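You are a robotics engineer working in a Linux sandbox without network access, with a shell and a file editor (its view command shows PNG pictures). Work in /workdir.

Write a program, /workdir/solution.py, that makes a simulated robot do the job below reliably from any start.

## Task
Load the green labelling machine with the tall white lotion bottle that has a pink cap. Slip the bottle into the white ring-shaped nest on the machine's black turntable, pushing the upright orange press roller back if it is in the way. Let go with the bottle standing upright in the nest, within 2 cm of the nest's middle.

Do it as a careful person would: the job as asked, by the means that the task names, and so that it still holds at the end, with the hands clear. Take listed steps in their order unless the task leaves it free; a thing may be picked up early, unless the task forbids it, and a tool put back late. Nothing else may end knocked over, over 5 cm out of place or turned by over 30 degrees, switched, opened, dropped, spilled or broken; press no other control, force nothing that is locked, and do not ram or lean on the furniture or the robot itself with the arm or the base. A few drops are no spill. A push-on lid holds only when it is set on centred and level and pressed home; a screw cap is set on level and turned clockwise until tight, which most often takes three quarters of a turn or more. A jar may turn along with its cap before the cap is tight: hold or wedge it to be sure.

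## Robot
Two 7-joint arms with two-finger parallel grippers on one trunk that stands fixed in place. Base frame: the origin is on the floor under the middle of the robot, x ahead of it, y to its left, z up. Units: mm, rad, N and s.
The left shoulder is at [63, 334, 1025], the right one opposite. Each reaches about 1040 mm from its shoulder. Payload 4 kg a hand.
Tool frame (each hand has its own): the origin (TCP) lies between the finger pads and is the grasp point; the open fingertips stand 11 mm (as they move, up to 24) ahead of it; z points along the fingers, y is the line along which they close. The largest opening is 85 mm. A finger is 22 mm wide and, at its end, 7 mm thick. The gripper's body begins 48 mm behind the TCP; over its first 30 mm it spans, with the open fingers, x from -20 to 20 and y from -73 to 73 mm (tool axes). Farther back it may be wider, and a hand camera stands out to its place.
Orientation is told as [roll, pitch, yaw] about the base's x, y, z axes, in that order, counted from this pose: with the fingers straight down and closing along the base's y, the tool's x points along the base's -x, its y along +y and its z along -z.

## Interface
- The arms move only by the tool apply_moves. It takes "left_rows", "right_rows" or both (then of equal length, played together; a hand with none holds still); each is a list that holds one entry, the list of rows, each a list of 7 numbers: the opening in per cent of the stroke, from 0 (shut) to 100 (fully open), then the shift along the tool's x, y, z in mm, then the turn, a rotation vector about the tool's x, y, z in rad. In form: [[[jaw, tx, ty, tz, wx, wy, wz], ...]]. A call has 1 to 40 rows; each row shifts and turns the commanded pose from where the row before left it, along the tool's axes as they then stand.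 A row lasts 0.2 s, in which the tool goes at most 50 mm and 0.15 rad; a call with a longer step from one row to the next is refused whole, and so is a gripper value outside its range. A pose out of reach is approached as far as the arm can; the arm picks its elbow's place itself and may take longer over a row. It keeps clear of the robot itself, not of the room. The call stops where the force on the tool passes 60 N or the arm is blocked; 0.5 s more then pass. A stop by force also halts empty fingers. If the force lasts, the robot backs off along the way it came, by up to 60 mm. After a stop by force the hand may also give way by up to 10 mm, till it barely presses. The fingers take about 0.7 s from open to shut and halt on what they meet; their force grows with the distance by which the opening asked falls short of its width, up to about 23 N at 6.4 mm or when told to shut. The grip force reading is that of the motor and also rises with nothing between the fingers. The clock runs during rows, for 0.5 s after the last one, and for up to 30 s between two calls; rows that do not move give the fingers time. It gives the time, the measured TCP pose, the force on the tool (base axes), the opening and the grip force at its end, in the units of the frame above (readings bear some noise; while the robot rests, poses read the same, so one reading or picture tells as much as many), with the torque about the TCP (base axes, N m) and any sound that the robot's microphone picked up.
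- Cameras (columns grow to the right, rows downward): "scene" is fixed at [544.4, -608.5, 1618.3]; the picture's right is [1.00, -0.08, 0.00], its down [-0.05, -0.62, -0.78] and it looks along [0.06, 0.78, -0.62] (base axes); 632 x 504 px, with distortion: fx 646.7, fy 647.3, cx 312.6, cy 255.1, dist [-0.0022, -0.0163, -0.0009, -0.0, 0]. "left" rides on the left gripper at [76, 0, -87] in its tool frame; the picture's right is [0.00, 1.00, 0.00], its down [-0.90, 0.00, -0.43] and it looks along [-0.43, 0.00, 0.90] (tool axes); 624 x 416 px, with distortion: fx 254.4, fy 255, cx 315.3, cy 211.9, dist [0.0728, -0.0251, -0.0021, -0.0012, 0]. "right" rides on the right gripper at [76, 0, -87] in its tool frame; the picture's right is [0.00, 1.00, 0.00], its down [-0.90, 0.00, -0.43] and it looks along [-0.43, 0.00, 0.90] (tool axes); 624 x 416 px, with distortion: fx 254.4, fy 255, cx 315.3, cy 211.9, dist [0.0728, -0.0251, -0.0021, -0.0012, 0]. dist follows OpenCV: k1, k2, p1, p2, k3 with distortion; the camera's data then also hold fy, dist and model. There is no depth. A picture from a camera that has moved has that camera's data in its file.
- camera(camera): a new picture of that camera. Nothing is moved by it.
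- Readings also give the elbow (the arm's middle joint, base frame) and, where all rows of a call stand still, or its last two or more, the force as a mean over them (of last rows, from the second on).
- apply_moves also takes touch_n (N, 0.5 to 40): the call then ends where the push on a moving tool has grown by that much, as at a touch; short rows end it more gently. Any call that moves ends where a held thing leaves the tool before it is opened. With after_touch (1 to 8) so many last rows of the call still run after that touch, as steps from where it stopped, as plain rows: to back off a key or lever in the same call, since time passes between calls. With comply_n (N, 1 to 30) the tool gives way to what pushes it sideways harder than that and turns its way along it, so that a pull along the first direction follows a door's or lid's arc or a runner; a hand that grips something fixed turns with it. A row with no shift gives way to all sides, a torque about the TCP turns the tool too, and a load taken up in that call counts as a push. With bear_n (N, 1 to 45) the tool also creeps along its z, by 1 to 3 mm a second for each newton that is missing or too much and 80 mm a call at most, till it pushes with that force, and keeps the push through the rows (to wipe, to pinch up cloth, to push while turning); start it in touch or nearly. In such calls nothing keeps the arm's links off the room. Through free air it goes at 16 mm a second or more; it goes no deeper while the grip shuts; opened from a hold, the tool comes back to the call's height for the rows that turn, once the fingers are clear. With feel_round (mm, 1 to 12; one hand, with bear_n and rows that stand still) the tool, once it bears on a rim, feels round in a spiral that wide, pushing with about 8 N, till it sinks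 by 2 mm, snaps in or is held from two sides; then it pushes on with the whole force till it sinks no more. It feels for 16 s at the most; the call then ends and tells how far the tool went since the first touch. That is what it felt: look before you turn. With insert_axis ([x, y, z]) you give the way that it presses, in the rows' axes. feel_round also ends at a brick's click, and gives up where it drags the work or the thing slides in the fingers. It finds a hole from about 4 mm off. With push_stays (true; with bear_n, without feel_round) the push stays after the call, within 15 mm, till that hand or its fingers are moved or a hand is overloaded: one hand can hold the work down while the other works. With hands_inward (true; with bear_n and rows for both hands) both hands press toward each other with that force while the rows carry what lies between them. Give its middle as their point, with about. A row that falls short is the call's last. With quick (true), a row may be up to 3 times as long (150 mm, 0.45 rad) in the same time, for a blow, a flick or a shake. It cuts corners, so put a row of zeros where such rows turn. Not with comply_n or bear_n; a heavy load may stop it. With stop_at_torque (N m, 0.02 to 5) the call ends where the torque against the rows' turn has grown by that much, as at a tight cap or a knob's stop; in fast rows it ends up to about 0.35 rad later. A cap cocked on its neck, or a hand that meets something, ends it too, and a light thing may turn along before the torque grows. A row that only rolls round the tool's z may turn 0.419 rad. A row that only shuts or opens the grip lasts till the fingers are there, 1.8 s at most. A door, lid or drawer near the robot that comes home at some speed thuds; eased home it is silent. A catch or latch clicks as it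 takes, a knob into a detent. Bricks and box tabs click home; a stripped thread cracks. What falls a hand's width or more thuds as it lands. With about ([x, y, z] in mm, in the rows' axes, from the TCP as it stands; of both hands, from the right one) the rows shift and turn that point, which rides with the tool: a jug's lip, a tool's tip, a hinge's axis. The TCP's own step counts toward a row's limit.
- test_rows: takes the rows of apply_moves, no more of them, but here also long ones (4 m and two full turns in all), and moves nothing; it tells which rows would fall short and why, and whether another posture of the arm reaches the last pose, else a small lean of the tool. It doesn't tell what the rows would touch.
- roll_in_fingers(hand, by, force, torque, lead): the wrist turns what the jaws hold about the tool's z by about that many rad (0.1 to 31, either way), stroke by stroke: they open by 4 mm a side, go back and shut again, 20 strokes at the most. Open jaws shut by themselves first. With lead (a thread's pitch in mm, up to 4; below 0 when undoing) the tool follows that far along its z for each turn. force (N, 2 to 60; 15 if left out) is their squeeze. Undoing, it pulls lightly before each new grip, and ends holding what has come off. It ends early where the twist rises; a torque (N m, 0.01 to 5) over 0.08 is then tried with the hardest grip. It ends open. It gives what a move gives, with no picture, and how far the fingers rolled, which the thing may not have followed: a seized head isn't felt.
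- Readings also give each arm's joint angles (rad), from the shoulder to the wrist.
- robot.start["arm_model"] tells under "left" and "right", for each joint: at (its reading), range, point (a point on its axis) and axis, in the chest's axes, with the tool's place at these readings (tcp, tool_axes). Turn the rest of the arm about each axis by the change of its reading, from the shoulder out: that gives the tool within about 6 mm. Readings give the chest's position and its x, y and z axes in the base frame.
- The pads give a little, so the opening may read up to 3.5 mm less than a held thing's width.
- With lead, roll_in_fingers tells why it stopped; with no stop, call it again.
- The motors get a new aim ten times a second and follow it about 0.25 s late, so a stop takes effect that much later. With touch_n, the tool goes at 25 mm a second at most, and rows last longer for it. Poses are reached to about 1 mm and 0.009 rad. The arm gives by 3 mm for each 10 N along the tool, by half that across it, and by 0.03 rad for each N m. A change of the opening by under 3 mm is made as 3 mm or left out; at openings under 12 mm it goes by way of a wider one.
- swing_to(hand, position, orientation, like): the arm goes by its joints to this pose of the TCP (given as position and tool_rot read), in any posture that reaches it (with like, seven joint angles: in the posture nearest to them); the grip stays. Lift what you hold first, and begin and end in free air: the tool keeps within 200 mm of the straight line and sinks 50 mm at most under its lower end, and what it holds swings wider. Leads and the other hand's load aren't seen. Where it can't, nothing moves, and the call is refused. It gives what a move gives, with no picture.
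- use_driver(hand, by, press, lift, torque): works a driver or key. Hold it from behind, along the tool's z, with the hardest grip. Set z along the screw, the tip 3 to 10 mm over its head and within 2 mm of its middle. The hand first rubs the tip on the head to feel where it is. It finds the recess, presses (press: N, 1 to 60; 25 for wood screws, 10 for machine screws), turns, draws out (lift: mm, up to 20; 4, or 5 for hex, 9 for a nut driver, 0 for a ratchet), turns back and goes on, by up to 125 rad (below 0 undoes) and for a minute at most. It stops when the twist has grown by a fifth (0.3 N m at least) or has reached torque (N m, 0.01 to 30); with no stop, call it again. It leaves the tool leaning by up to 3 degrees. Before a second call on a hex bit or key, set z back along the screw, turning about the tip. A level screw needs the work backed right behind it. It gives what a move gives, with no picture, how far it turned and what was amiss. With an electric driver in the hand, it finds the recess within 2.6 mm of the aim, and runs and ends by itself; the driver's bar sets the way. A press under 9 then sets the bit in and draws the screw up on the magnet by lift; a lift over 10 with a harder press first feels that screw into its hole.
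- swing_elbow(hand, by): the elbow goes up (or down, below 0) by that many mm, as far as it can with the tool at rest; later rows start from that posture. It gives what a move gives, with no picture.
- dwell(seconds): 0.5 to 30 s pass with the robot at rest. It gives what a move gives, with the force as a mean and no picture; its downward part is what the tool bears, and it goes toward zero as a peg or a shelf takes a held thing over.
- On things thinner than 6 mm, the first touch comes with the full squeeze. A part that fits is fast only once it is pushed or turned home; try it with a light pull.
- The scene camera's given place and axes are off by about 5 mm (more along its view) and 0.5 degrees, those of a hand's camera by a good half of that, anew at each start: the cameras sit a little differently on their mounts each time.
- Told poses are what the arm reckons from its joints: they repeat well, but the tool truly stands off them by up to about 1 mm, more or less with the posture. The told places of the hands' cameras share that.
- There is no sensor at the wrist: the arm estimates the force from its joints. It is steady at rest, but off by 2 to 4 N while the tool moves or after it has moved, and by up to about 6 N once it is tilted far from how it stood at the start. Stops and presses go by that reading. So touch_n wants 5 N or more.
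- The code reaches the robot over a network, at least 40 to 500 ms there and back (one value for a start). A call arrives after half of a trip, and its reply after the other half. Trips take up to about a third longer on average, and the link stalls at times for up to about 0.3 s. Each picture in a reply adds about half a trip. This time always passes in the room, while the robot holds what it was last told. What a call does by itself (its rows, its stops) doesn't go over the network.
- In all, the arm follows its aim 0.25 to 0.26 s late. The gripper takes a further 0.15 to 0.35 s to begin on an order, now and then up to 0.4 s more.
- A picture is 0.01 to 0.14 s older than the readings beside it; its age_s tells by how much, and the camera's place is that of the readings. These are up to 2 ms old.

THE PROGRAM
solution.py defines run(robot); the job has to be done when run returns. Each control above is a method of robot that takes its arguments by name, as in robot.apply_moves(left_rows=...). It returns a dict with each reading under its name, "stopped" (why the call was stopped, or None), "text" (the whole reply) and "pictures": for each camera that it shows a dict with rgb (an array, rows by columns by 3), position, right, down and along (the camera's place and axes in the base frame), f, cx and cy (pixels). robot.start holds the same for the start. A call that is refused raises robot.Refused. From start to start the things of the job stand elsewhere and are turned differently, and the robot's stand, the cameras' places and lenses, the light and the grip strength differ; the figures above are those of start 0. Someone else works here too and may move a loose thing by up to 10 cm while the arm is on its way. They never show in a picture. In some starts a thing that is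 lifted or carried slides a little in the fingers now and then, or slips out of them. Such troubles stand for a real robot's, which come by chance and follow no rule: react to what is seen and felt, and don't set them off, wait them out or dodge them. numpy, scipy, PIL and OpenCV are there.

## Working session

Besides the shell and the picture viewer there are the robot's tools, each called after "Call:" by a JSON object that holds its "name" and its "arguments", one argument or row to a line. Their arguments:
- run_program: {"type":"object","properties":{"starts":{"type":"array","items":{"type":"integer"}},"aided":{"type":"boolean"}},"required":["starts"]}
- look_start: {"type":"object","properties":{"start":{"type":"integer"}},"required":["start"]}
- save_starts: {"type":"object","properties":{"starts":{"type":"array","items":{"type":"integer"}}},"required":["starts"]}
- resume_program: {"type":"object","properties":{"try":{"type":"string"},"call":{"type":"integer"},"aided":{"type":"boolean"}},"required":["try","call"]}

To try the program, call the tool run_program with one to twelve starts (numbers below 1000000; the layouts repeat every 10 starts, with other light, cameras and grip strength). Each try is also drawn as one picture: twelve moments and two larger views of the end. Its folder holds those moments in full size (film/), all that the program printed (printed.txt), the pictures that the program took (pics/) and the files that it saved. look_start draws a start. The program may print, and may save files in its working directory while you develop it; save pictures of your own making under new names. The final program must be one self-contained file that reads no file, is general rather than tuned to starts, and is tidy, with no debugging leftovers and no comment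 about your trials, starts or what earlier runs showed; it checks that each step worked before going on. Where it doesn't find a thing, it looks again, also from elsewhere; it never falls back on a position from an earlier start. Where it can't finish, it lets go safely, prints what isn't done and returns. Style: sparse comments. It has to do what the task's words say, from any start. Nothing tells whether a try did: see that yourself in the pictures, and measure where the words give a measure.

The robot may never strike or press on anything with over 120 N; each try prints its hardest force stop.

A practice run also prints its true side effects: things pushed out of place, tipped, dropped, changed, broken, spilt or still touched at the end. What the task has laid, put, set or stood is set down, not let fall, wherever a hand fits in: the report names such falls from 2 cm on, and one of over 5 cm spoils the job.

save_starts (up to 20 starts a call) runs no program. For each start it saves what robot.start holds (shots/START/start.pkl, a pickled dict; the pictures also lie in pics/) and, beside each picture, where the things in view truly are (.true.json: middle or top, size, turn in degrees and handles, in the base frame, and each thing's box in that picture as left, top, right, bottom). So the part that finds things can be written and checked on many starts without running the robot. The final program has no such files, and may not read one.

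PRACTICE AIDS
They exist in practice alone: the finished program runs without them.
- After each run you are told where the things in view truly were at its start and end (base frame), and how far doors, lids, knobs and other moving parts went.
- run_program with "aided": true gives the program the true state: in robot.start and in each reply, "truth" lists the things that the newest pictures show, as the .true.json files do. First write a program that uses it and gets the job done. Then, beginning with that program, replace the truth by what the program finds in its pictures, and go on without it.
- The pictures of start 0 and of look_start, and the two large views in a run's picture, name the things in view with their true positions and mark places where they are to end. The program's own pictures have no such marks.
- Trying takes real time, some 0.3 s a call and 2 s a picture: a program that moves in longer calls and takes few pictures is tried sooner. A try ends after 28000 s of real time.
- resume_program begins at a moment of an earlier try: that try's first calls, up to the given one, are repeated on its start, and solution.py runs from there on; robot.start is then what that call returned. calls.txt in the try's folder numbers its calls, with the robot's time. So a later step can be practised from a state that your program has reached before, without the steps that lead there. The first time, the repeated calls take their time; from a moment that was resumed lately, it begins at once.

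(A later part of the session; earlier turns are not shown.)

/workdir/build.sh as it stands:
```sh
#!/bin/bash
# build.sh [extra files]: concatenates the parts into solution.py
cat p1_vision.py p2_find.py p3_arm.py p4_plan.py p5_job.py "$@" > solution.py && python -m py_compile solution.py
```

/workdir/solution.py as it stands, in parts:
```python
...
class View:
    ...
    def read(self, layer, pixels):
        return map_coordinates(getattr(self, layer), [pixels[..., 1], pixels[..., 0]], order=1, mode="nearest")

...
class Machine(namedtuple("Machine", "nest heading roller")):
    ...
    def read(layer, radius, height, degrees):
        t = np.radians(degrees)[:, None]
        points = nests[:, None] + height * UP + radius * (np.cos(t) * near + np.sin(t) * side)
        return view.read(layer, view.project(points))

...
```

Call:
{"name": "run_program", "arguments": {
  "starts": [61,63,64,68,70,75],
  "aided": true
}}

```text
start 61: the program ran to its end; ended at 134 s after 72 calls; force stops 0; side effects: none; picture: runs/018_start61/film.png
truly, at the start (base frame, mm): lotion bottle middle [703.0, 135.0, 960.0], turned -66.0 degrees; bottle labeller turntable nest top [759.0, -225.0, 982.0], turned -90.0 degrees; cream pot middle [609.0, 580.0, 921.0], turned -90.0 degrees; bottle labeller turntable middle [759.0, -225.0, 982.0], turned to -0.0 degrees (shut 0.0, open 360.0); bottle labeller press roller middle [806.0, -225.0, 1049.0], slid to -0.0 (shut 0.0, open 26.0); bottle labeller crank middle [759.0, -394.0, 981.0], turned to -0.0 degrees (shut 0.0, open 360.0)
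truly, at the end (base frame, mm): lotion bottle middle [758.0, -225.0, 1052.0], turned -66.0 degrees; bottle labeller turntable nest top [759.0, -225.0, 982.0], turned -90.0 degrees; bottle labeller press roller middle [806.0, -225.0, 1049.0], slid to -0.0 (shut 0.0, open 26.0); bottle labeller turntable middle [759.0, -225.0, 982.0], turned to 0.0 degrees (shut 0.0, open 360.0); bottle labeller middle [809.0, -180.0, 997.0], turned -90.0 degrees; bottle labeller crank middle [759.0, -394.0, 981.0], turned to 0.0 degrees (shut 0.0, open 360.0); fitted label roll middle [849.0, -70.0, 1000.0], turned -90.0 degrees; blister sealer temp dial middle [732.0, -600.0, 956.0], turned to 0.0 degrees (shut 0.0, open 70.0); blister sealer power switch middle [740.0, -665.0, 952.0], turned to -0.0 degrees (shut 0.0, open 24.0)
truly, parts that move: bottle labeller turntable turns from 0 (shut) to 360 (open) degrees: -0 at the start, -0 to -0 on the way, 0 at the end; bottle labeller press roller slides from 0 (shut) to 26 (open) mm: -0 at the start, -0 to -0 on the way, -0 at the end; bottle labeller crank turns from 0 (shut) to 360 (open) degrees: -0 at the start, -0 to -0 on the way, 0 at the end; checkweigher power switch turns from 0 (shut) to 24 (open) degrees: -0 at the start, -0 to -0 on the way, -0 at the end; checkweigher tare key slides from 0 (shut) to 3 (open) mm: -0 at the start, -0 to -0 on the way, -0 at the end; blister sealer temp dial turns from 0 (shut) to 70 (open) degrees: 0 at the start, 0 to 0 on the way, 0 at the end; blister sealer power switch turns from 0 (shut) to 24 (open) degrees: -0 at the start, -0 to -0 on the way, -0 at the end; checkweigher platter slides from 0 (shut) to 5 (open) mm: 0.5 at the start, 0.5 to 0.5 on the way, 0.5 at the end
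Done: the bottle stands in the nest.

start 63: the program ran to its end; ended at 335 s after 168 calls; force stops 0; side effects: none; picture: runs/018_start63/film.png
truly, at the start (base frame, mm): lotion bottle middle [666.0, 180.0, 960.0], turned -30.0 degrees; bottle labeller turntable nest top [859.0, -125.0, 982.0], turned -90.0 degrees
truly, at the end (base frame, mm): lotion bottle middle [859.0, -125.0, 1052.0], turned -77.0 degrees; bottle labeller turntable nest top [859.0, -125.0, 982.0], turned -90.0 degrees; bottle labeller press roller middle [906.0, -125.0, 1049.0], slid to -0.0 (shut 0.0, open 26.0); bottle labeller turntable middle [859.0, -125.0, 982.0], turned to 0.0 degrees (shut 0.0, open 360.0); bottle labeller middle [909.0, -80.0, 997.0], turned -90.0 degrees; bottle labeller crank middle [859.0, -294.0, 981.0], turned to 0.0 degrees (shut 0.0, open 360.0); fitted label roll middle [949.0, 30.0, 1000.0], turned -90.0 degrees; blister sealer temp dial middle [832.0, -500.0, 956.0], turned to 0.0 degrees (shut 0.0, open 70.0); blister sealer power switch middle [840.0, -565.0, 952.0], turned to -0.0 degrees (shut 0.0, open 24.0)
truly, parts that move: bottle labeller crank turns from 0 (shut) to 360 (open) degrees: -0 at the start, -0 to -0 on the way, 0 at the end; bottle labeller turntable turns from 0 (shut) to 360 (open) degrees: -0 at the start, -0 to -0 on the way, 0 at the end; bottle labeller press roller slides from 0 (shut) to 26 (open) mm: -0 at the start, -0 to -0 on the way, -0 at the end; checkweigher power switch turns from 0 (shut) to 24 (open) degrees: -0 at the start, -0 to -0 on the way, -0 at the end; checkweigher tare key slides from 0 (shut) to 3 (open) mm: -0 at the start, -0 to -0 on the way, -0 at the end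; wide labelling cabinet right drawer slides from 0 (shut) to 360 (open) mm: 0 at the start, 0 to 0 on the way, 0 at the end; narrow labelling cabinet key turns from 0 (shut) to 90 (open) degrees: -0 at the start, -0 to -0 on the way, -0 at the end; narrow labelling cabinet drawer slides from 0 (shut) to 360 (open) mm: 0 at the start, 0 to 0 on the way, 0 at the end
Setback: the bottle slid too far in the fingers.
Done: the bottle stands in the nest.

start 64: the program ran to its end; ended at 228 s after 139 calls; force stops 0; side effects: none; picture: runs/018_start64/film.png
truly, at the start (base frame, mm): lotion bottle middle [724.0, 156.0, 960.0], turned 44.0 degrees; bottle labeller turntable nest top [809.0, -175.0, 982.0], turned -90.0 degrees; cream pot middle [659.0, 630.0, 921.0], turned -90.0 degrees
truly, at the end (base frame, mm): lotion bottle middle [809.0, -174.0, 1052.0], turned -111.0 degrees; bottle labeller turntable nest top [809.0, -175.0, 982.0], turned -90.0 degrees; bottle labeller press roller middle [856.0, -175.0, 1049.0], slid to -0.0 (shut 0.0, open 26.0); bottle labeller turntable middle [809.0, -175.0, 982.0], turned to -0.0 degrees (shut 0.0, open 360.0); bottle labeller crank middle [809.0, -344.0, 981.0], turned to -0.0 degrees (shut 0.0, open 360.0); bottle labeller middle [859.0, -130.0, 997.0], turned -90.0 degrees; fitted label roll middle [899.0, -20.0, 1000.0], turned -90.0 degrees; checkweigher tare key middle [797.0, 375.0, 932.0], slid to -0.0 (shut 0.0, open 3.0); checkweigher power switch middle [797.0, 330.0, 932.0], turned to -0.0 degrees (shut 0.0, open 24.0); cream pot middle [659.0, 630.0, 921.0], turned -90.0 degrees; blister sealer temp dial middle [782.0, -550.0, 956.0], turned to 0.0 degrees (shut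 0.0, open 70.0)
truly, parts that move: checkweigher power switch turns from 0 (shut) to 24 (open) degrees: -0 at the start, -0 to -0 on the way, -0 at the end; checkweigher tare key slides from 0 (shut) to 3 (open) mm: -0 at the start, -0 to -0 on the way, -0 at the end; bottle labeller press roller slides from 0 (shut) to 26 (open) mm: -0 at the start, -0 to -0 on the way, -0 at the end; bottle labeller turntable turns from 0 (shut) to 360 (open) degrees: -0 at the start, -0 to -0 on the way, -0 at the end; bottle labeller crank turns from 0 (shut) to 360 (open) degrees: -0 at the start, -0 to -0 on the way, -0 at the end; blister sealer temp dial turns from 0 (shut) to 70 (open) degrees: 0 at the start, 0 to 0 on the way, 0 at the end; blister sealer power switch turns from 0 (shut) to 24 (open) degrees: -0 at the start, -0 to -0 on the way, -0 at the end; checkweigher platter slides from 0 (shut) to 5 (open) mm: 0.5 at the start, 0.5 to 0.5 on the way, 0.5 at the end
Done: the bottle stands in the nest.

start 68: the program ran to its end; ended at 182 s after 109 calls; force stops 0; side effects: none; picture: runs/018_start68/film.png
truly, at the start (base frame, mm): lotion bottle middle [815.0, 141.0, 960.0], turned 70.0 degrees; bottle labeller turntable nest top [759.0, -125.0, 982.0], turned -90.0 degrees; cream pot middle [609.0, 680.0, 921.0], turned -90.0 degrees
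truly, at the end (base frame, mm): lotion bottle middle [759.0, -125.0, 1052.0], turned -129.0 degrees; bottle labeller turntable nest top [759.0, -125.0, 982.0], turned -90.0 degrees; bottle labeller press roller middle [806.0, -125.0, 1049.0], slid to -0.0 (shut 0.0, open 26.0); bottle labeller turntable middle [759.0, -125.0, 982.0], turned to -0.0 degrees (shut 0.0, open 360.0); bottle labeller crank middle [759.0, -294.0, 981.0], turned to -0.0 degrees (shut 0.0, open 360.0); bottle labeller middle [809.0, -80.0, 997.0], turned -90.0 degrees; fitted label roll middle [849.0, 30.0, 1000.0], turned -90.0 degrees; blister sealer power switch middle [740.0, -565.0, 952.0], turned to -0.0 degrees (shut 0.0, open 24.0)
truly, parts that move: checkweigher power switch turns from 0 (shut) to 24 (open) degrees: -0 at the start, -0 to 1.7 on the way, 0.1 at the end; checkweigher tare key slides from 0 (shut) to 3 (open) mm: -0 at the start, -0 to -0 on the way, -0 at the end; bottle labeller crank turns from 0 (shut) to 360 (open) degrees: -0 at the start, -0 to -0 on the way, -0 at the end; bottle labeller press roller slides from 0 (shut) to 26 (open) mm: -0 at the start, -0 to -0 on the way, -0 at the end; bottle labeller turntable turns from 0 (shut) to 360 (open) degrees: -0 at the start, -0 to -0 on the way, -0 at the end; blister sealer temp dial turns from 0 (shut) to 70 (open) degrees: 0 at the start, 0 to 0 on the way, 0 at the end; blister sealer power switch turns from 0 (shut) to 24 (open) degrees: -0 at the start, -0 to -0 on the way, -0 at the end; checkweigher platter slides from 0 (shut) to 5 (open) mm: 0.5 at the start, 0.5 to 0.5 on the way, 0.5 at the end
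Done: the bottle stands in the nest.

start 70: the program ran to its end; ended at 182 s after 105 calls; force stops 0; side effects: none; picture: runs/018_start70/film.png
truly, at the start (base frame, mm): lotion bottle middle [944.0, 210.0, 960.0], turned 65.0 degrees; bottle labeller turntable nest top [809.0, -125.0, 982.0], turned -90.0 degrees
truly, at the end (base frame, mm): lotion bottle middle [809.0, -125.0, 1052.0], turned -24.0 degrees; bottle labeller turntable nest top [809.0, -125.0, 982.0], turned -90.0 degrees; bottle labeller press roller middle [856.0, -125.0, 1049.0], slid to -0.0 (shut 0.0, open 26.0); bottle labeller turntable middle [809.0, -125.0, 982.0], turned to -0.0 degrees (shut 0.0, open 360.0); bottle labeller crank middle [809.0, -294.0, 981.0], turned to -0.0 degrees (shut 0.0, open 360.0); bottle labeller middle [859.0, -80.0, 997.0], turned -90.0 degrees; fitted label roll middle [899.0, 30.0, 1000.0], turned -90.0 degrees; blister sealer temp dial middle [782.0, -500.0, 956.0], turned to 0.0 degrees (shut 0.0, open 70.0); blister sealer power switch middle [790.0, -565.0, 952.0], turned to -0.0 degrees (shut 0.0, open 24.0)
truly, parts that move: checkweigher power switch turns from 0 (shut) to 24 (open) degrees: -0 at the start, -0 to -0 on the way, -0 at the end; bottle labeller crank turns from 0 (shut) to 360 (open) degrees: -0 at the start, -0 to -0 on the way, -0 at the end; bottle labeller press roller slides from 0 (shut) to 26 (open) mm: -0 at the start, -0 to -0 on the way, -0 at the end; bottle labeller turntable turns from 0 (shut) to 360 (open) degrees: -0 at the start, -0 to -0 on the way, -0 at the end; blister sealer temp dial turns from 0 (shut) to 70 (open) degrees: 0 at the start, 0 to 0 on the way, 0 at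 the end; blister sealer power switch turns from 0 (shut) to 24 (open) degrees: -0 at the start, -0 to -0 on the way, -0 at the end; checkweigher tare key slides from 0 (shut) to 3 (open) mm: -0 at the start, -0 to -0 on the way, -0 at the end; checkweigher platter slides from 0 (shut) to 5 (open) mm: 0.5 at the start, 0.5 to 0.5 on the way, 0.5 at the end
Done: the bottle stands in the nest.

start 75: the program ran to its end; ended at 167 s after 108 calls; force stops 0; side effects: none; picture: runs/018_start75/film.png
truly, at the start (base frame, mm): lotion bottle middle [640.0, 1.0, 960.0], turned -48.0 degrees; bottle labeller turntable nest top [809.0, -125.0, 982.0], turned -90.0 degrees
truly, at the end (base frame, mm): lotion bottle middle [810.0, -125.0, 1052.0], turned -35.0 degrees; bottle labeller turntable nest top [809.0, -125.0, 982.0], turned -90.0 degrees; bottle labeller press roller middle [856.0, -125.0, 1049.0], slid to -0.0 (shut 0.0, open 26.0); bottle labeller turntable middle [809.0, -125.0, 982.0], turned to -0.0 degrees (shut 0.0, open 360.0); bottle labeller crank middle [809.0, -294.0, 981.0], turned to -0.0 degrees (shut 0.0, open 360.0); bottle labeller middle [859.0, -80.0, 997.0], turned -90.0 degrees; fitted label roll middle [899.0, 30.0, 1000.0], turned -90.0 degrees; blister sealer temp dial middle [782.0, -500.0, 956.0], turned to 0.0 degrees (shut 0.0, open 70.0); blister sealer power switch middle [790.0, -565.0, 952.0], turned to -0.0 degrees (shut 0.0, open 24.0)
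truly, parts that move: checkweigher power switch turns from 0 (shut) to 24 (open) degrees: -0 at the start, -0 to -0 on the way, -0 at the end; bottle labeller crank turns from 0 (shut) to 360 (open) degrees: -0 at the start, -0 to -0 on the way, -0 at the end; bottle labeller press roller slides from 0 (shut) to 26 (open) mm: -0 at the start, -0 to -0 on the way, -0 at the end; bottle labeller turntable turns from 0 (shut) to 360 (open) degrees: -0 at the start, -0 to -0 on the way, -0 at the end; checkweigher tare key slides from 0 (shut) to 3 (open) mm: -0 at the start, -0 to -0 on the way, -0 at the end; narrow labelling cabinet drawer slides from 0 (shut) to 360 (open) mm: 0 at the start, 0 to 0 on the way, 0 at the end; narrow labelling cabinet key turns from 0 (shut) to 90 (open) degrees: -0 at the start, -0 to -0 on the way, -0 at the end; wide labelling cabinet right drawer slides from 0 (shut) to 360 (open) mm: 0 at the start, 0 to 0 on the way, 0 at the end
Done: the bottle stands in the nest.
```

```bash
cd /workdir && python ev2.py '018*'; cat tr.sh; grep -n "TIP\|best_plan\|find_bottle" runs/018_start68/trace.txt | cut -c1-220 | head -30; grep -n "touch\|force\|block" runs/018_start68/trace.txt | cut -c1-260
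```

```text
== 018_start61
17:l g14.9  83@54s
47:l g15.9  84@0s 91@9s (let go 27s)
== 018_start63
17:r g22.6 
40:l g23.0 UP  (let go 17s)
71:l g22.6 UP  (let go 20s)
109:l g20.9  83@0s 105@6s 138@9s (let go 22s)
143:l g22.1  83@0s (let go 30s)
== 018_start64
17:l g24.8 
40:l g28.3 UP  (let go 15s)
74:l g25.9 UP  (let go 18s)
112:r g30.1  83@0s (let go 25s)
== 018_start68
17:l g11.7 
40:l g12.5 UP  (let go 18s)
78:l g13.5  83@0s (let go 28s)
== 018_start70
17:l g20.6 
40:l g21.2 UP  (let go 18s)
78:l g20.2  82@0s (let go 25s)
== 018_start75
17:r g13.7 
43:l g16.7 UP  (let go 17s)
81:l g16.4  82@0s (let go 20s)
#!/bin/bash
# tr.sh run from to [width] : compact trace
awk -v a=$2 -v b=$3 '/^[0-9]/{n=$1} n>=a&&n<=b' runs/$1/trace.txt | sed -E 's/attempt\///; s/load\///; s/\/(move|shift)\/slide//; s/\/look / /; s/ q \[[^]]*\]//; s/\[0\. 0\. 1\.\]/UP/; s/ +/ /g; s/the commanded pose is now the measured one//g; s/([0-9]{3})\.[0-9]*/\1/g' | grep -vE "find_nest|find_machine|survey/swing|PARK|every row is in reach" | cut -c1-${4:-150}
7:    = find_bottle [814.84 141.18 891.02] [0. 0. 1.] 
9:    = best_plan left 3.69 [813.49 146.   973.02] [ 0.24 -0.87 -0.42] cam [ 0.11 -0.41  0.91] 85.0
12:    = best_plan left 3.69 [813.49 146.   973.02] [ 0.24 -0.87 -0.42] cam [ 0.11 -0.41  0.91] 85.0
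15:    = find_bottle [812.88 141.2  889.75] [0. 0. 1.] 
18:    = find_bottle [812.87 141.34 889.49] [0. 0. 1.] 
21:    = find_bottle [812.65 141.54 888.33] [0. 0. 1.] 
27:TIP 91.98677192115633
41:    = find_bottle [770.79 136.07 913.5 ] [-0.22  0.97  0.01] 
43:    = best_plan left 1.85 [755.25 204.22 925.13] [ 0.11 -0.48 -0.87] cam [-0.19  0.85 -0.49] 66 goal [744.41 206.34 959.93] [ 0.85 -0.16 -0.5 ]
46:    = best_plan left 1.85 [755.25 204.22 925.13] [ 0.11 -0.48 -0.87] cam [-0.19  0.85 -0.49] 66 goal [744.41 206.34 959.93] [ 0.85 -0.16 -0.5 ]
49:    = find_bottle [771.03 136.14 915.45] [-0.22  0.98  0.02] 
52:    = find_bottle [771.36 135.66 915.08] [-0.22  0.98  0.01] 
55:    = find_bottle [771.48 135.35 915.04] [-0.22  0.98  0.01] 
80:    = find_bottle [754.3  204.26 893.45] [0. 0. 1.] 
82:    = best_plan left 2.4 [749.38 205.18 975.45] [ 0.89 -0.17 -0.42] cam [ 0.42 -0.08  0.91] 85.0
93:    = best_plan left 2.4 [749.38 205.18 975.45] [ 0.89 -0.17 -0.42] cam [ 0.42 -0.08  0.91] 85.0
96:    = find_bottle [753.27 203.5  891.85] [0. 0. 1.] 
99:    = find_bottle [753.59 203.45 889.28] [0. 0. 1.] 
102:    = find_bottle [753.09 203.46 889.2 ] [0. 0. 1.] 
151:    = find_bottle [ 754.95 -126.05  981.64] [0. 0. 1.] 
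68:50 99.7 l attempt/stand_up/set_down/slide [743.9 207.  959.4] F [-0. -4.  1.] w 44.9 g 13.2 q [-2.2 -1.2 -1.7  1.9 -2.3  1.1  1.5] stopped in row 10 (left hand): the force on the tool changed by as much as was asked; the commanded pose now lies on the row's
144:102 173.8 l attempt/load/seat/shift/slide [ 750.7 -124.5 1063.3] F [-2. -1.  1.] w 44.4 g 14.3 q [-2.  -1.  -2.2  1.1  0.1  0.4 -0.9] stopped in row 13 (left hand): the force on the tool changed by as much as was asked; the commanded pose now lies on the r
```

View /workdir/runs/018_start68/film.png

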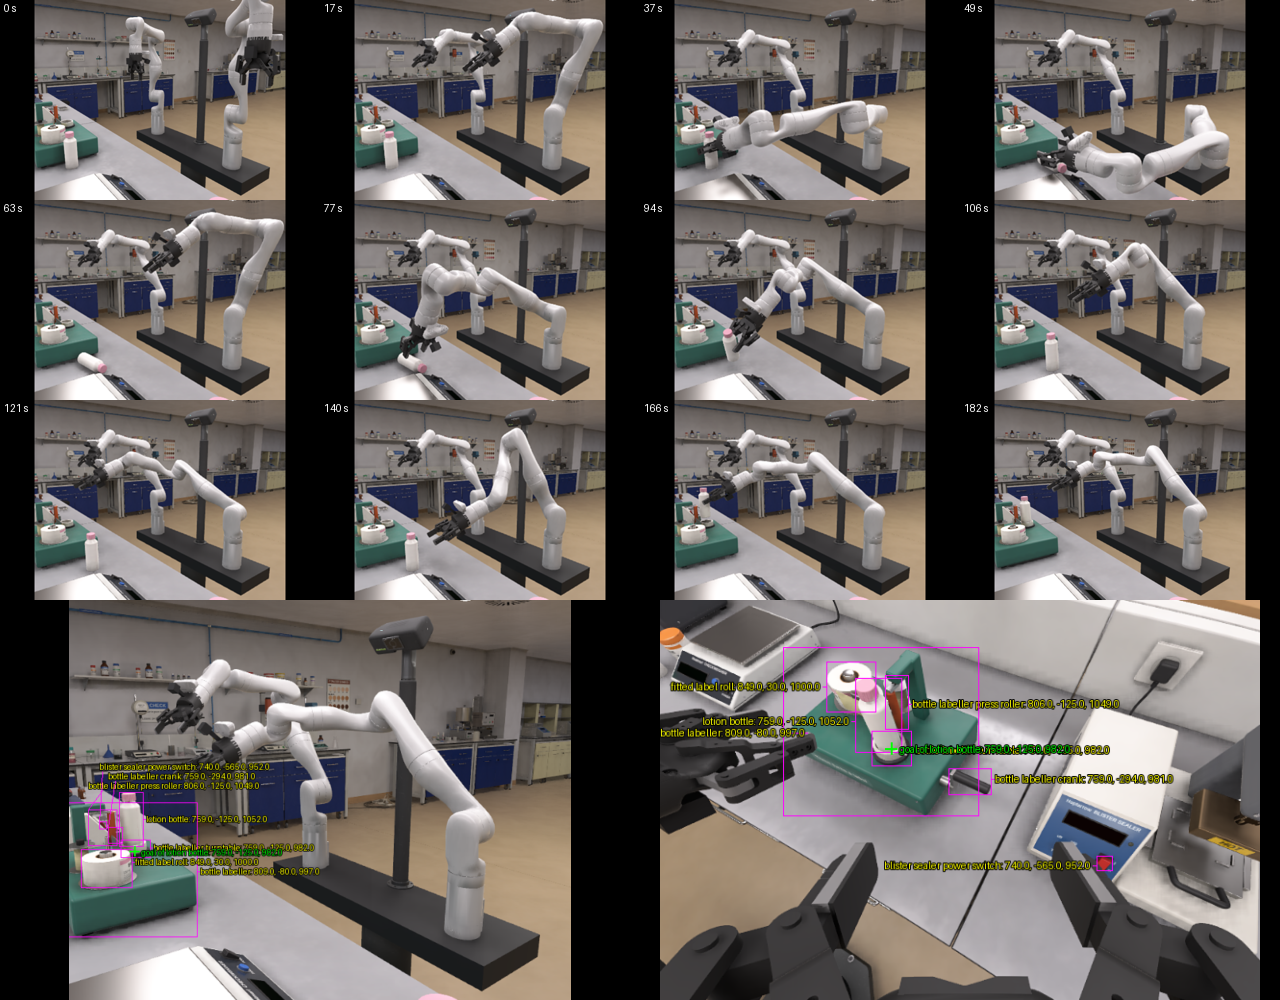

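```bash
cd /workdir && grep -E "^[0-9]+ [0-9.]+ l" runs/018_start68/trace.txt | sed -E 's/ q \[[^]]*\]//; s/ +/ /g' | cut -c1-130 | sed -n 1,45p
```

```text
1 8.5 l _before/survey/swing [ 529.9 249.7 1260.4] F [-1. -3. -0.] w 85.2 g 0.0 
8 23.2 l _before/take/look_down_on/move/slide [ 784.1 215.9 1157.3] F [ 0. -3. -2.] w 85.2 g 0.1 
10 27.9 l _before/take/move/slide [ 789.1 217.2 1072.5] F [-0. -4. -1.] w 85.2 g 0.2 
12 32.0 l _before/take/move/slide [ 791.7 218.1 1001.2] F [-1. -2. -1.] w 85.2 g 0.1 
14 33.1 l _before/take/move/slide [ 791. 218.5 1000.5] F [-0. -2. -2.] w 85.2 g 0.0 
15 37.4 l _before/take/move/slide [811.7 146.5 970.3] F [ 0. -1. -1.] w 85.2 g 0.1 
17 40.3 l _before/take/set_jaws [811.5 146.8 970. ] F [ 1. -1. -1.] w 44.4 g 11.7 
18 41.2 l _before/shift/slide [810.9 146.9 994.8] F [ 2. -3. -4.] w 44.4 g 12.2 
19 43.1 l _before/slide [810.2 182.1 982.3] F [ 0. -2. -2.] w 44.4 g 12.3 
20 44.5 l _before/slide [809.8 183.2 973.8] F [ 1. -3. -2.] w 44.4 g 12.1 the left wrist leant on something, up to 5 N
21 46.4 l _before/set_jaws [809.7 183.4 974.7] F [ 0. -3. -1.] w 85.2 g 0.1 the left wrist leant on something, up to 7 N
22 48.6 l _before/shift/slide [ 779.8 266.9 1002. ] F [-0. -3. -2.] w 85.2 g 0.0 the left wrist leant on something, up to 8 N
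23 50.0 l _before/rise/shift/slide [ 765.4 309.9 1002.9] F [-1. -4. -1.] w 85.2 g 0.1 
24 52.6 l _before/rise/slide [ 764.2 309.8 1156.4] F [-0. -4. -2.] w 85.2 g 0.1 
25 57.0 l survey/swing [ 530.3 250. 1259. ] F [-0. -1. 0.] w 85.2 g 0.1 
32 69.8 l attempt/stand_up/take/look_down_on/move/slide [ 734.9 246.5 1058.6] F [ 2. -2. -0.] w 85.2 g 0.0 
34 73.0 l attempt/stand_up/take/move/slide [ 742.8 237.1 1009.2] F [ 1. -2. 1.] w 66.5 g 0.2 
36 76.6 l attempt/stand_up/take/move/slide [751. 227.5 971.1] F [ 1. -2. -1.] w 66.5 g 0.0 
38 77.8 l attempt/stand_up/take/move/slide [750.5 227.6 969.9] F [ 1. -2. -1.] w 66.5 g 0.0 
39 80.6 l attempt/stand_up/take/move/slide [756. 203.7 926.3] F [ 0. -1. -1.] w 66.5 g 0.1 
40 83.0 l attempt/stand_up/take/set_jaws [756. 203.6 926.4] F [ 0. -1. -1.] w 44.9 g 12.5 
41 84.4 l attempt/stand_up/move/slide [755.5 204.3 959.9] F [ 0. -1. -3.] w 44.9 g 12.9 
42 86.6 l attempt/stand_up/move/slide [753.2 204.8 962.5] F [ 2. -2. -3.] w 44.9 g 13.1 
43 88.0 l attempt/stand_up/move/slide [752.8 203.4 978.1] F [-1. -1. -3.] w 44.9 g 12.8 
44 89.6 l attempt/stand_up/move/slide [750.5 205.7 982.4] F [ 1. 0. -4.] w 44.9 g 13.3 
45 91.0 l attempt/stand_up/move/slide [750.2 204.9 988. ] F [ 1. -2. -2.] w 44.9 g 13.1 
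46 92.6 l attempt/stand_up/move/slide [748.2 205.7 991.2] F [ 1. -2. -1.] w 44.9 g 12.7 
47 94.0 l attempt/stand_up/move/slide [747.3 206.3 991. ] F [ 1. -3. -2.] w 44.9 g 12.4 
48 95.6 l attempt/stand_up/move/slide [746.6 206.1 990.7] F [ 1. -2. -3.] w 44.9 g 13.0 
49 97.0 l attempt/stand_up/move/slide [743.6 206.3 985.7] F [-0. -2. -4.] w 44.9 g 13.1 
50 99.7 l attempt/stand_up/set_down/slide [743.9 207. 959.4] F [-0. -4. 1.] w 44.9 g 13.2 stopped in row 10 (left hand): the force
51 101.3 l attempt/stand_up/set_down/let_go/set_jaws [743.6 206.2 959.3] F [ 1. -3. 0.] w 66.5 g 0.0 
52 103.2 l attempt/stand_up/set_down/let_go/shift/slide [701.3 213.9 984.7] F [ 2. -1. -0.] w 66.5 g 0.0 
53 104.6 l rise/shift/slide [ 662.6 221.4 1006.5] F [ 1. -1. 1.] w 66.5 g 0.0 
54 106.5 l rise/slide [ 662.8 221.4 1157.5] F [ 2. -1. -2.] w 66.5 g 0.1 
55 108.1 l set_jaws [ 663.1 221.6 1157.3] F [ 3. -2. -2.] w 85.2 g 0.0 
56 113.2 l survey/swing [ 560.2 360.1 1289.1] F [-1. -3. -1.] w 85.2 g 0.0 
62 120.9 l attempt/load/clear_nest/measure_machine/look_at_nest/move/slide [ 689.3 -120.3 1164.5] F [-1. -2. -1.] w 85.2 g 0.1 
64 122.6 l attempt/load/clear_nest/measure_machine/look_at_nest/move/slide [ 732.3 -126. 1100.1] F [ 0. -2. -0.] w 85.2 g 0.0 
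66 124.3 l attempt/load/take/rise/shift/slide [ 690.6 -125.5 1119.6] F [ 1. -2. -0.] w 85.2 g 0.0 
67 125.4 l attempt/load/take/rise/slide [ 691.4 -125. 1155. ] F [ 0. -2. -1.] w 85.2 g 0.1 
69 130.7 l attempt/load/take/look_down_on/move/slide [ 675.6 218.6 1155. ] F [-1. -2. 1.] w 85.2 g 0.0 
71 135.5 l attempt/load/take/move/slide [ 675.2 218.5 1072.3] F [-1. -2. -2.] w 85.2 g 0.1 
73 139.6 l attempt/load/take/move/slide [ 674.5 218.9 1001.8] F [ 1. -2. -0.] w 85.2 g 0.1 
75 140.8 l attempt/load/take/move/slide [ 674.7 218.2 1001. ] F [ 2. -4. -0.] w 85.2 g 0.0 
```

```bash
cd /workdir && grep -iE "leant|struck|ram|bump|knock|blocked|overload" runs/*/trace.txt | grep -v "_before" | sed -E 's/ q \[[^]]*\]//; s/ +/ /g' | cut -c1-260 | head -30; echo; grep -il "leant" runs/*/calls.txt runs/*/printed.txt 2>/dev/null; ls runs/018_start68; head -5 runs/018_start68/calls.txt
```

```text
calls.txt
film
film.png
log.pkl
pics
printed.txt
solution.py
trace.txt
1 8.5 s swing_to
2 16.6 s swing_to
3 16.8 s camera
4 17.1 s camera
5 18.0 s test_rows
```

```bash
cd /workdir && ./build.sh && (python -m pyflakes solution.py 2>&1 | head); awk 'length>120{print FILENAME": "FNR}' solution.py; python - <<'E'
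import ast,re,collections
src=open('solution.py').read()
t=ast.parse(src)
words=collections.Counter(re.findall(r'[A-Za-z_]\w*',src))
names=set()
for n in ast.walk(t):
    if isinstance(n,(ast.FunctionDef,ast.ClassDef)): names.add(n.name)
    if isinstance(n,ast.Name) and isinstance(n.ctx,ast.Store): names.add(n.id)
    if isinstance(n,ast.alias): names.add(n.asname or n.name)
    if isinstance(n,ast.arg): names.add(n.arg)
print([n for n in names if words[n]<2])
print(len(re.findall(r'\n\n\n\n',src)), 'triple blanks'); print('truth' in src, 'open(' in src)
E
grep -n "#" solution.py; wc solution.py
```

```text
python3.13: No module named pyflakes
[]
2 triple blanks
False False
14:# Round parts as (height, radius) profiles: the bottle's from its foot, the machine's from the nest's floor.
23:# The machine as boxes (x0, x1, y0, y1, top) round the nest's floor, x pointing to the roller.
24:MACHINE = np.array([(-70, 170, -135, 225, DECK_LEVEL),  # housing
25:                    (-30, 30, -230, -135, 25),          # crank
26:                    (-31, 31, -31, 31, RING_HEIGHT),    # nest
27:                    (40, 145, 0, 205, 55),              # label roll, tape and spool
28:                    (36, 135, -16, 16, 123)])           # roller and gantry
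29:# The part of the bench beside and before the machine where a fallen bottle is set down, in the same axes.
38:SQUEEZE = 38.0  # gives the full grip force on the body, yet stays clear of the cap
40:# Poses high over the bench: x, y outward, z, yaw outward.
541:        self.held = None      # the gripped bottle's pose in the tool frame
542:        self.machine = None   # as measured from close by with this hand's camera
 1107  6501 51889 solution.py
```

```bash
cd /workdir && cat > build.sh <<'E'
#!/bin/bash
# build.sh [extra files]: concatenates the parts into solution.py
python - p1_vision.py p2_find.py p3_arm.py p4_plan.py p5_job.py "$@" <<'P'
import sys
open("solution.py", "w").write("\n\n\n".join(open(f).read().strip("\n") for f in sys.argv[1:]) + "\n")
P
python -m py_compile solution.py
E
./build.sh && python -c "
import re;s=open('solution.py').read();print(len(re.findall(r'\n\n\n\n',s)))" && md5sum solution.py && tail -30 solution.py
```

```text
0
feb4bff38938cdeff2c8df91ef2713fe  solution.py
        if idle is not arm:
            idle.slide(idle.high_pose(*PARKED))
    if not is_upright(bottle):
        stand_up(arm, machine, bottle)
        return False
    load(arm, machine, bottle)
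    return is_loaded([arm], machine)


def run(robot):
    arms = [Arm(robot, side) for side in ("left", "right")]
    machine = None
    for number in range(ATTEMPTS):
        machine, bottle = survey(robot, arms, machine, number)
        if bottle is None:
            print(f"Not done: the {'bottle' if machine else 'machine'} was not found, so nothing is loaded.")
            return
        try:
            if attempt(arms, machine, bottle):
                print("Done: the bottle stands in the nest.")
                return
        except Setback as setback:
            print(f"Setback: {setback}.")
        for arm in arms:
            if arm.opening < 60:
                arm.set_jaws(66)
            rise(arm, machine)
            if arm.opening < STROKE:
                arm.set_jaws(STROKE)
    print("Not done: the bottle was not seen standing in the nest.")
```

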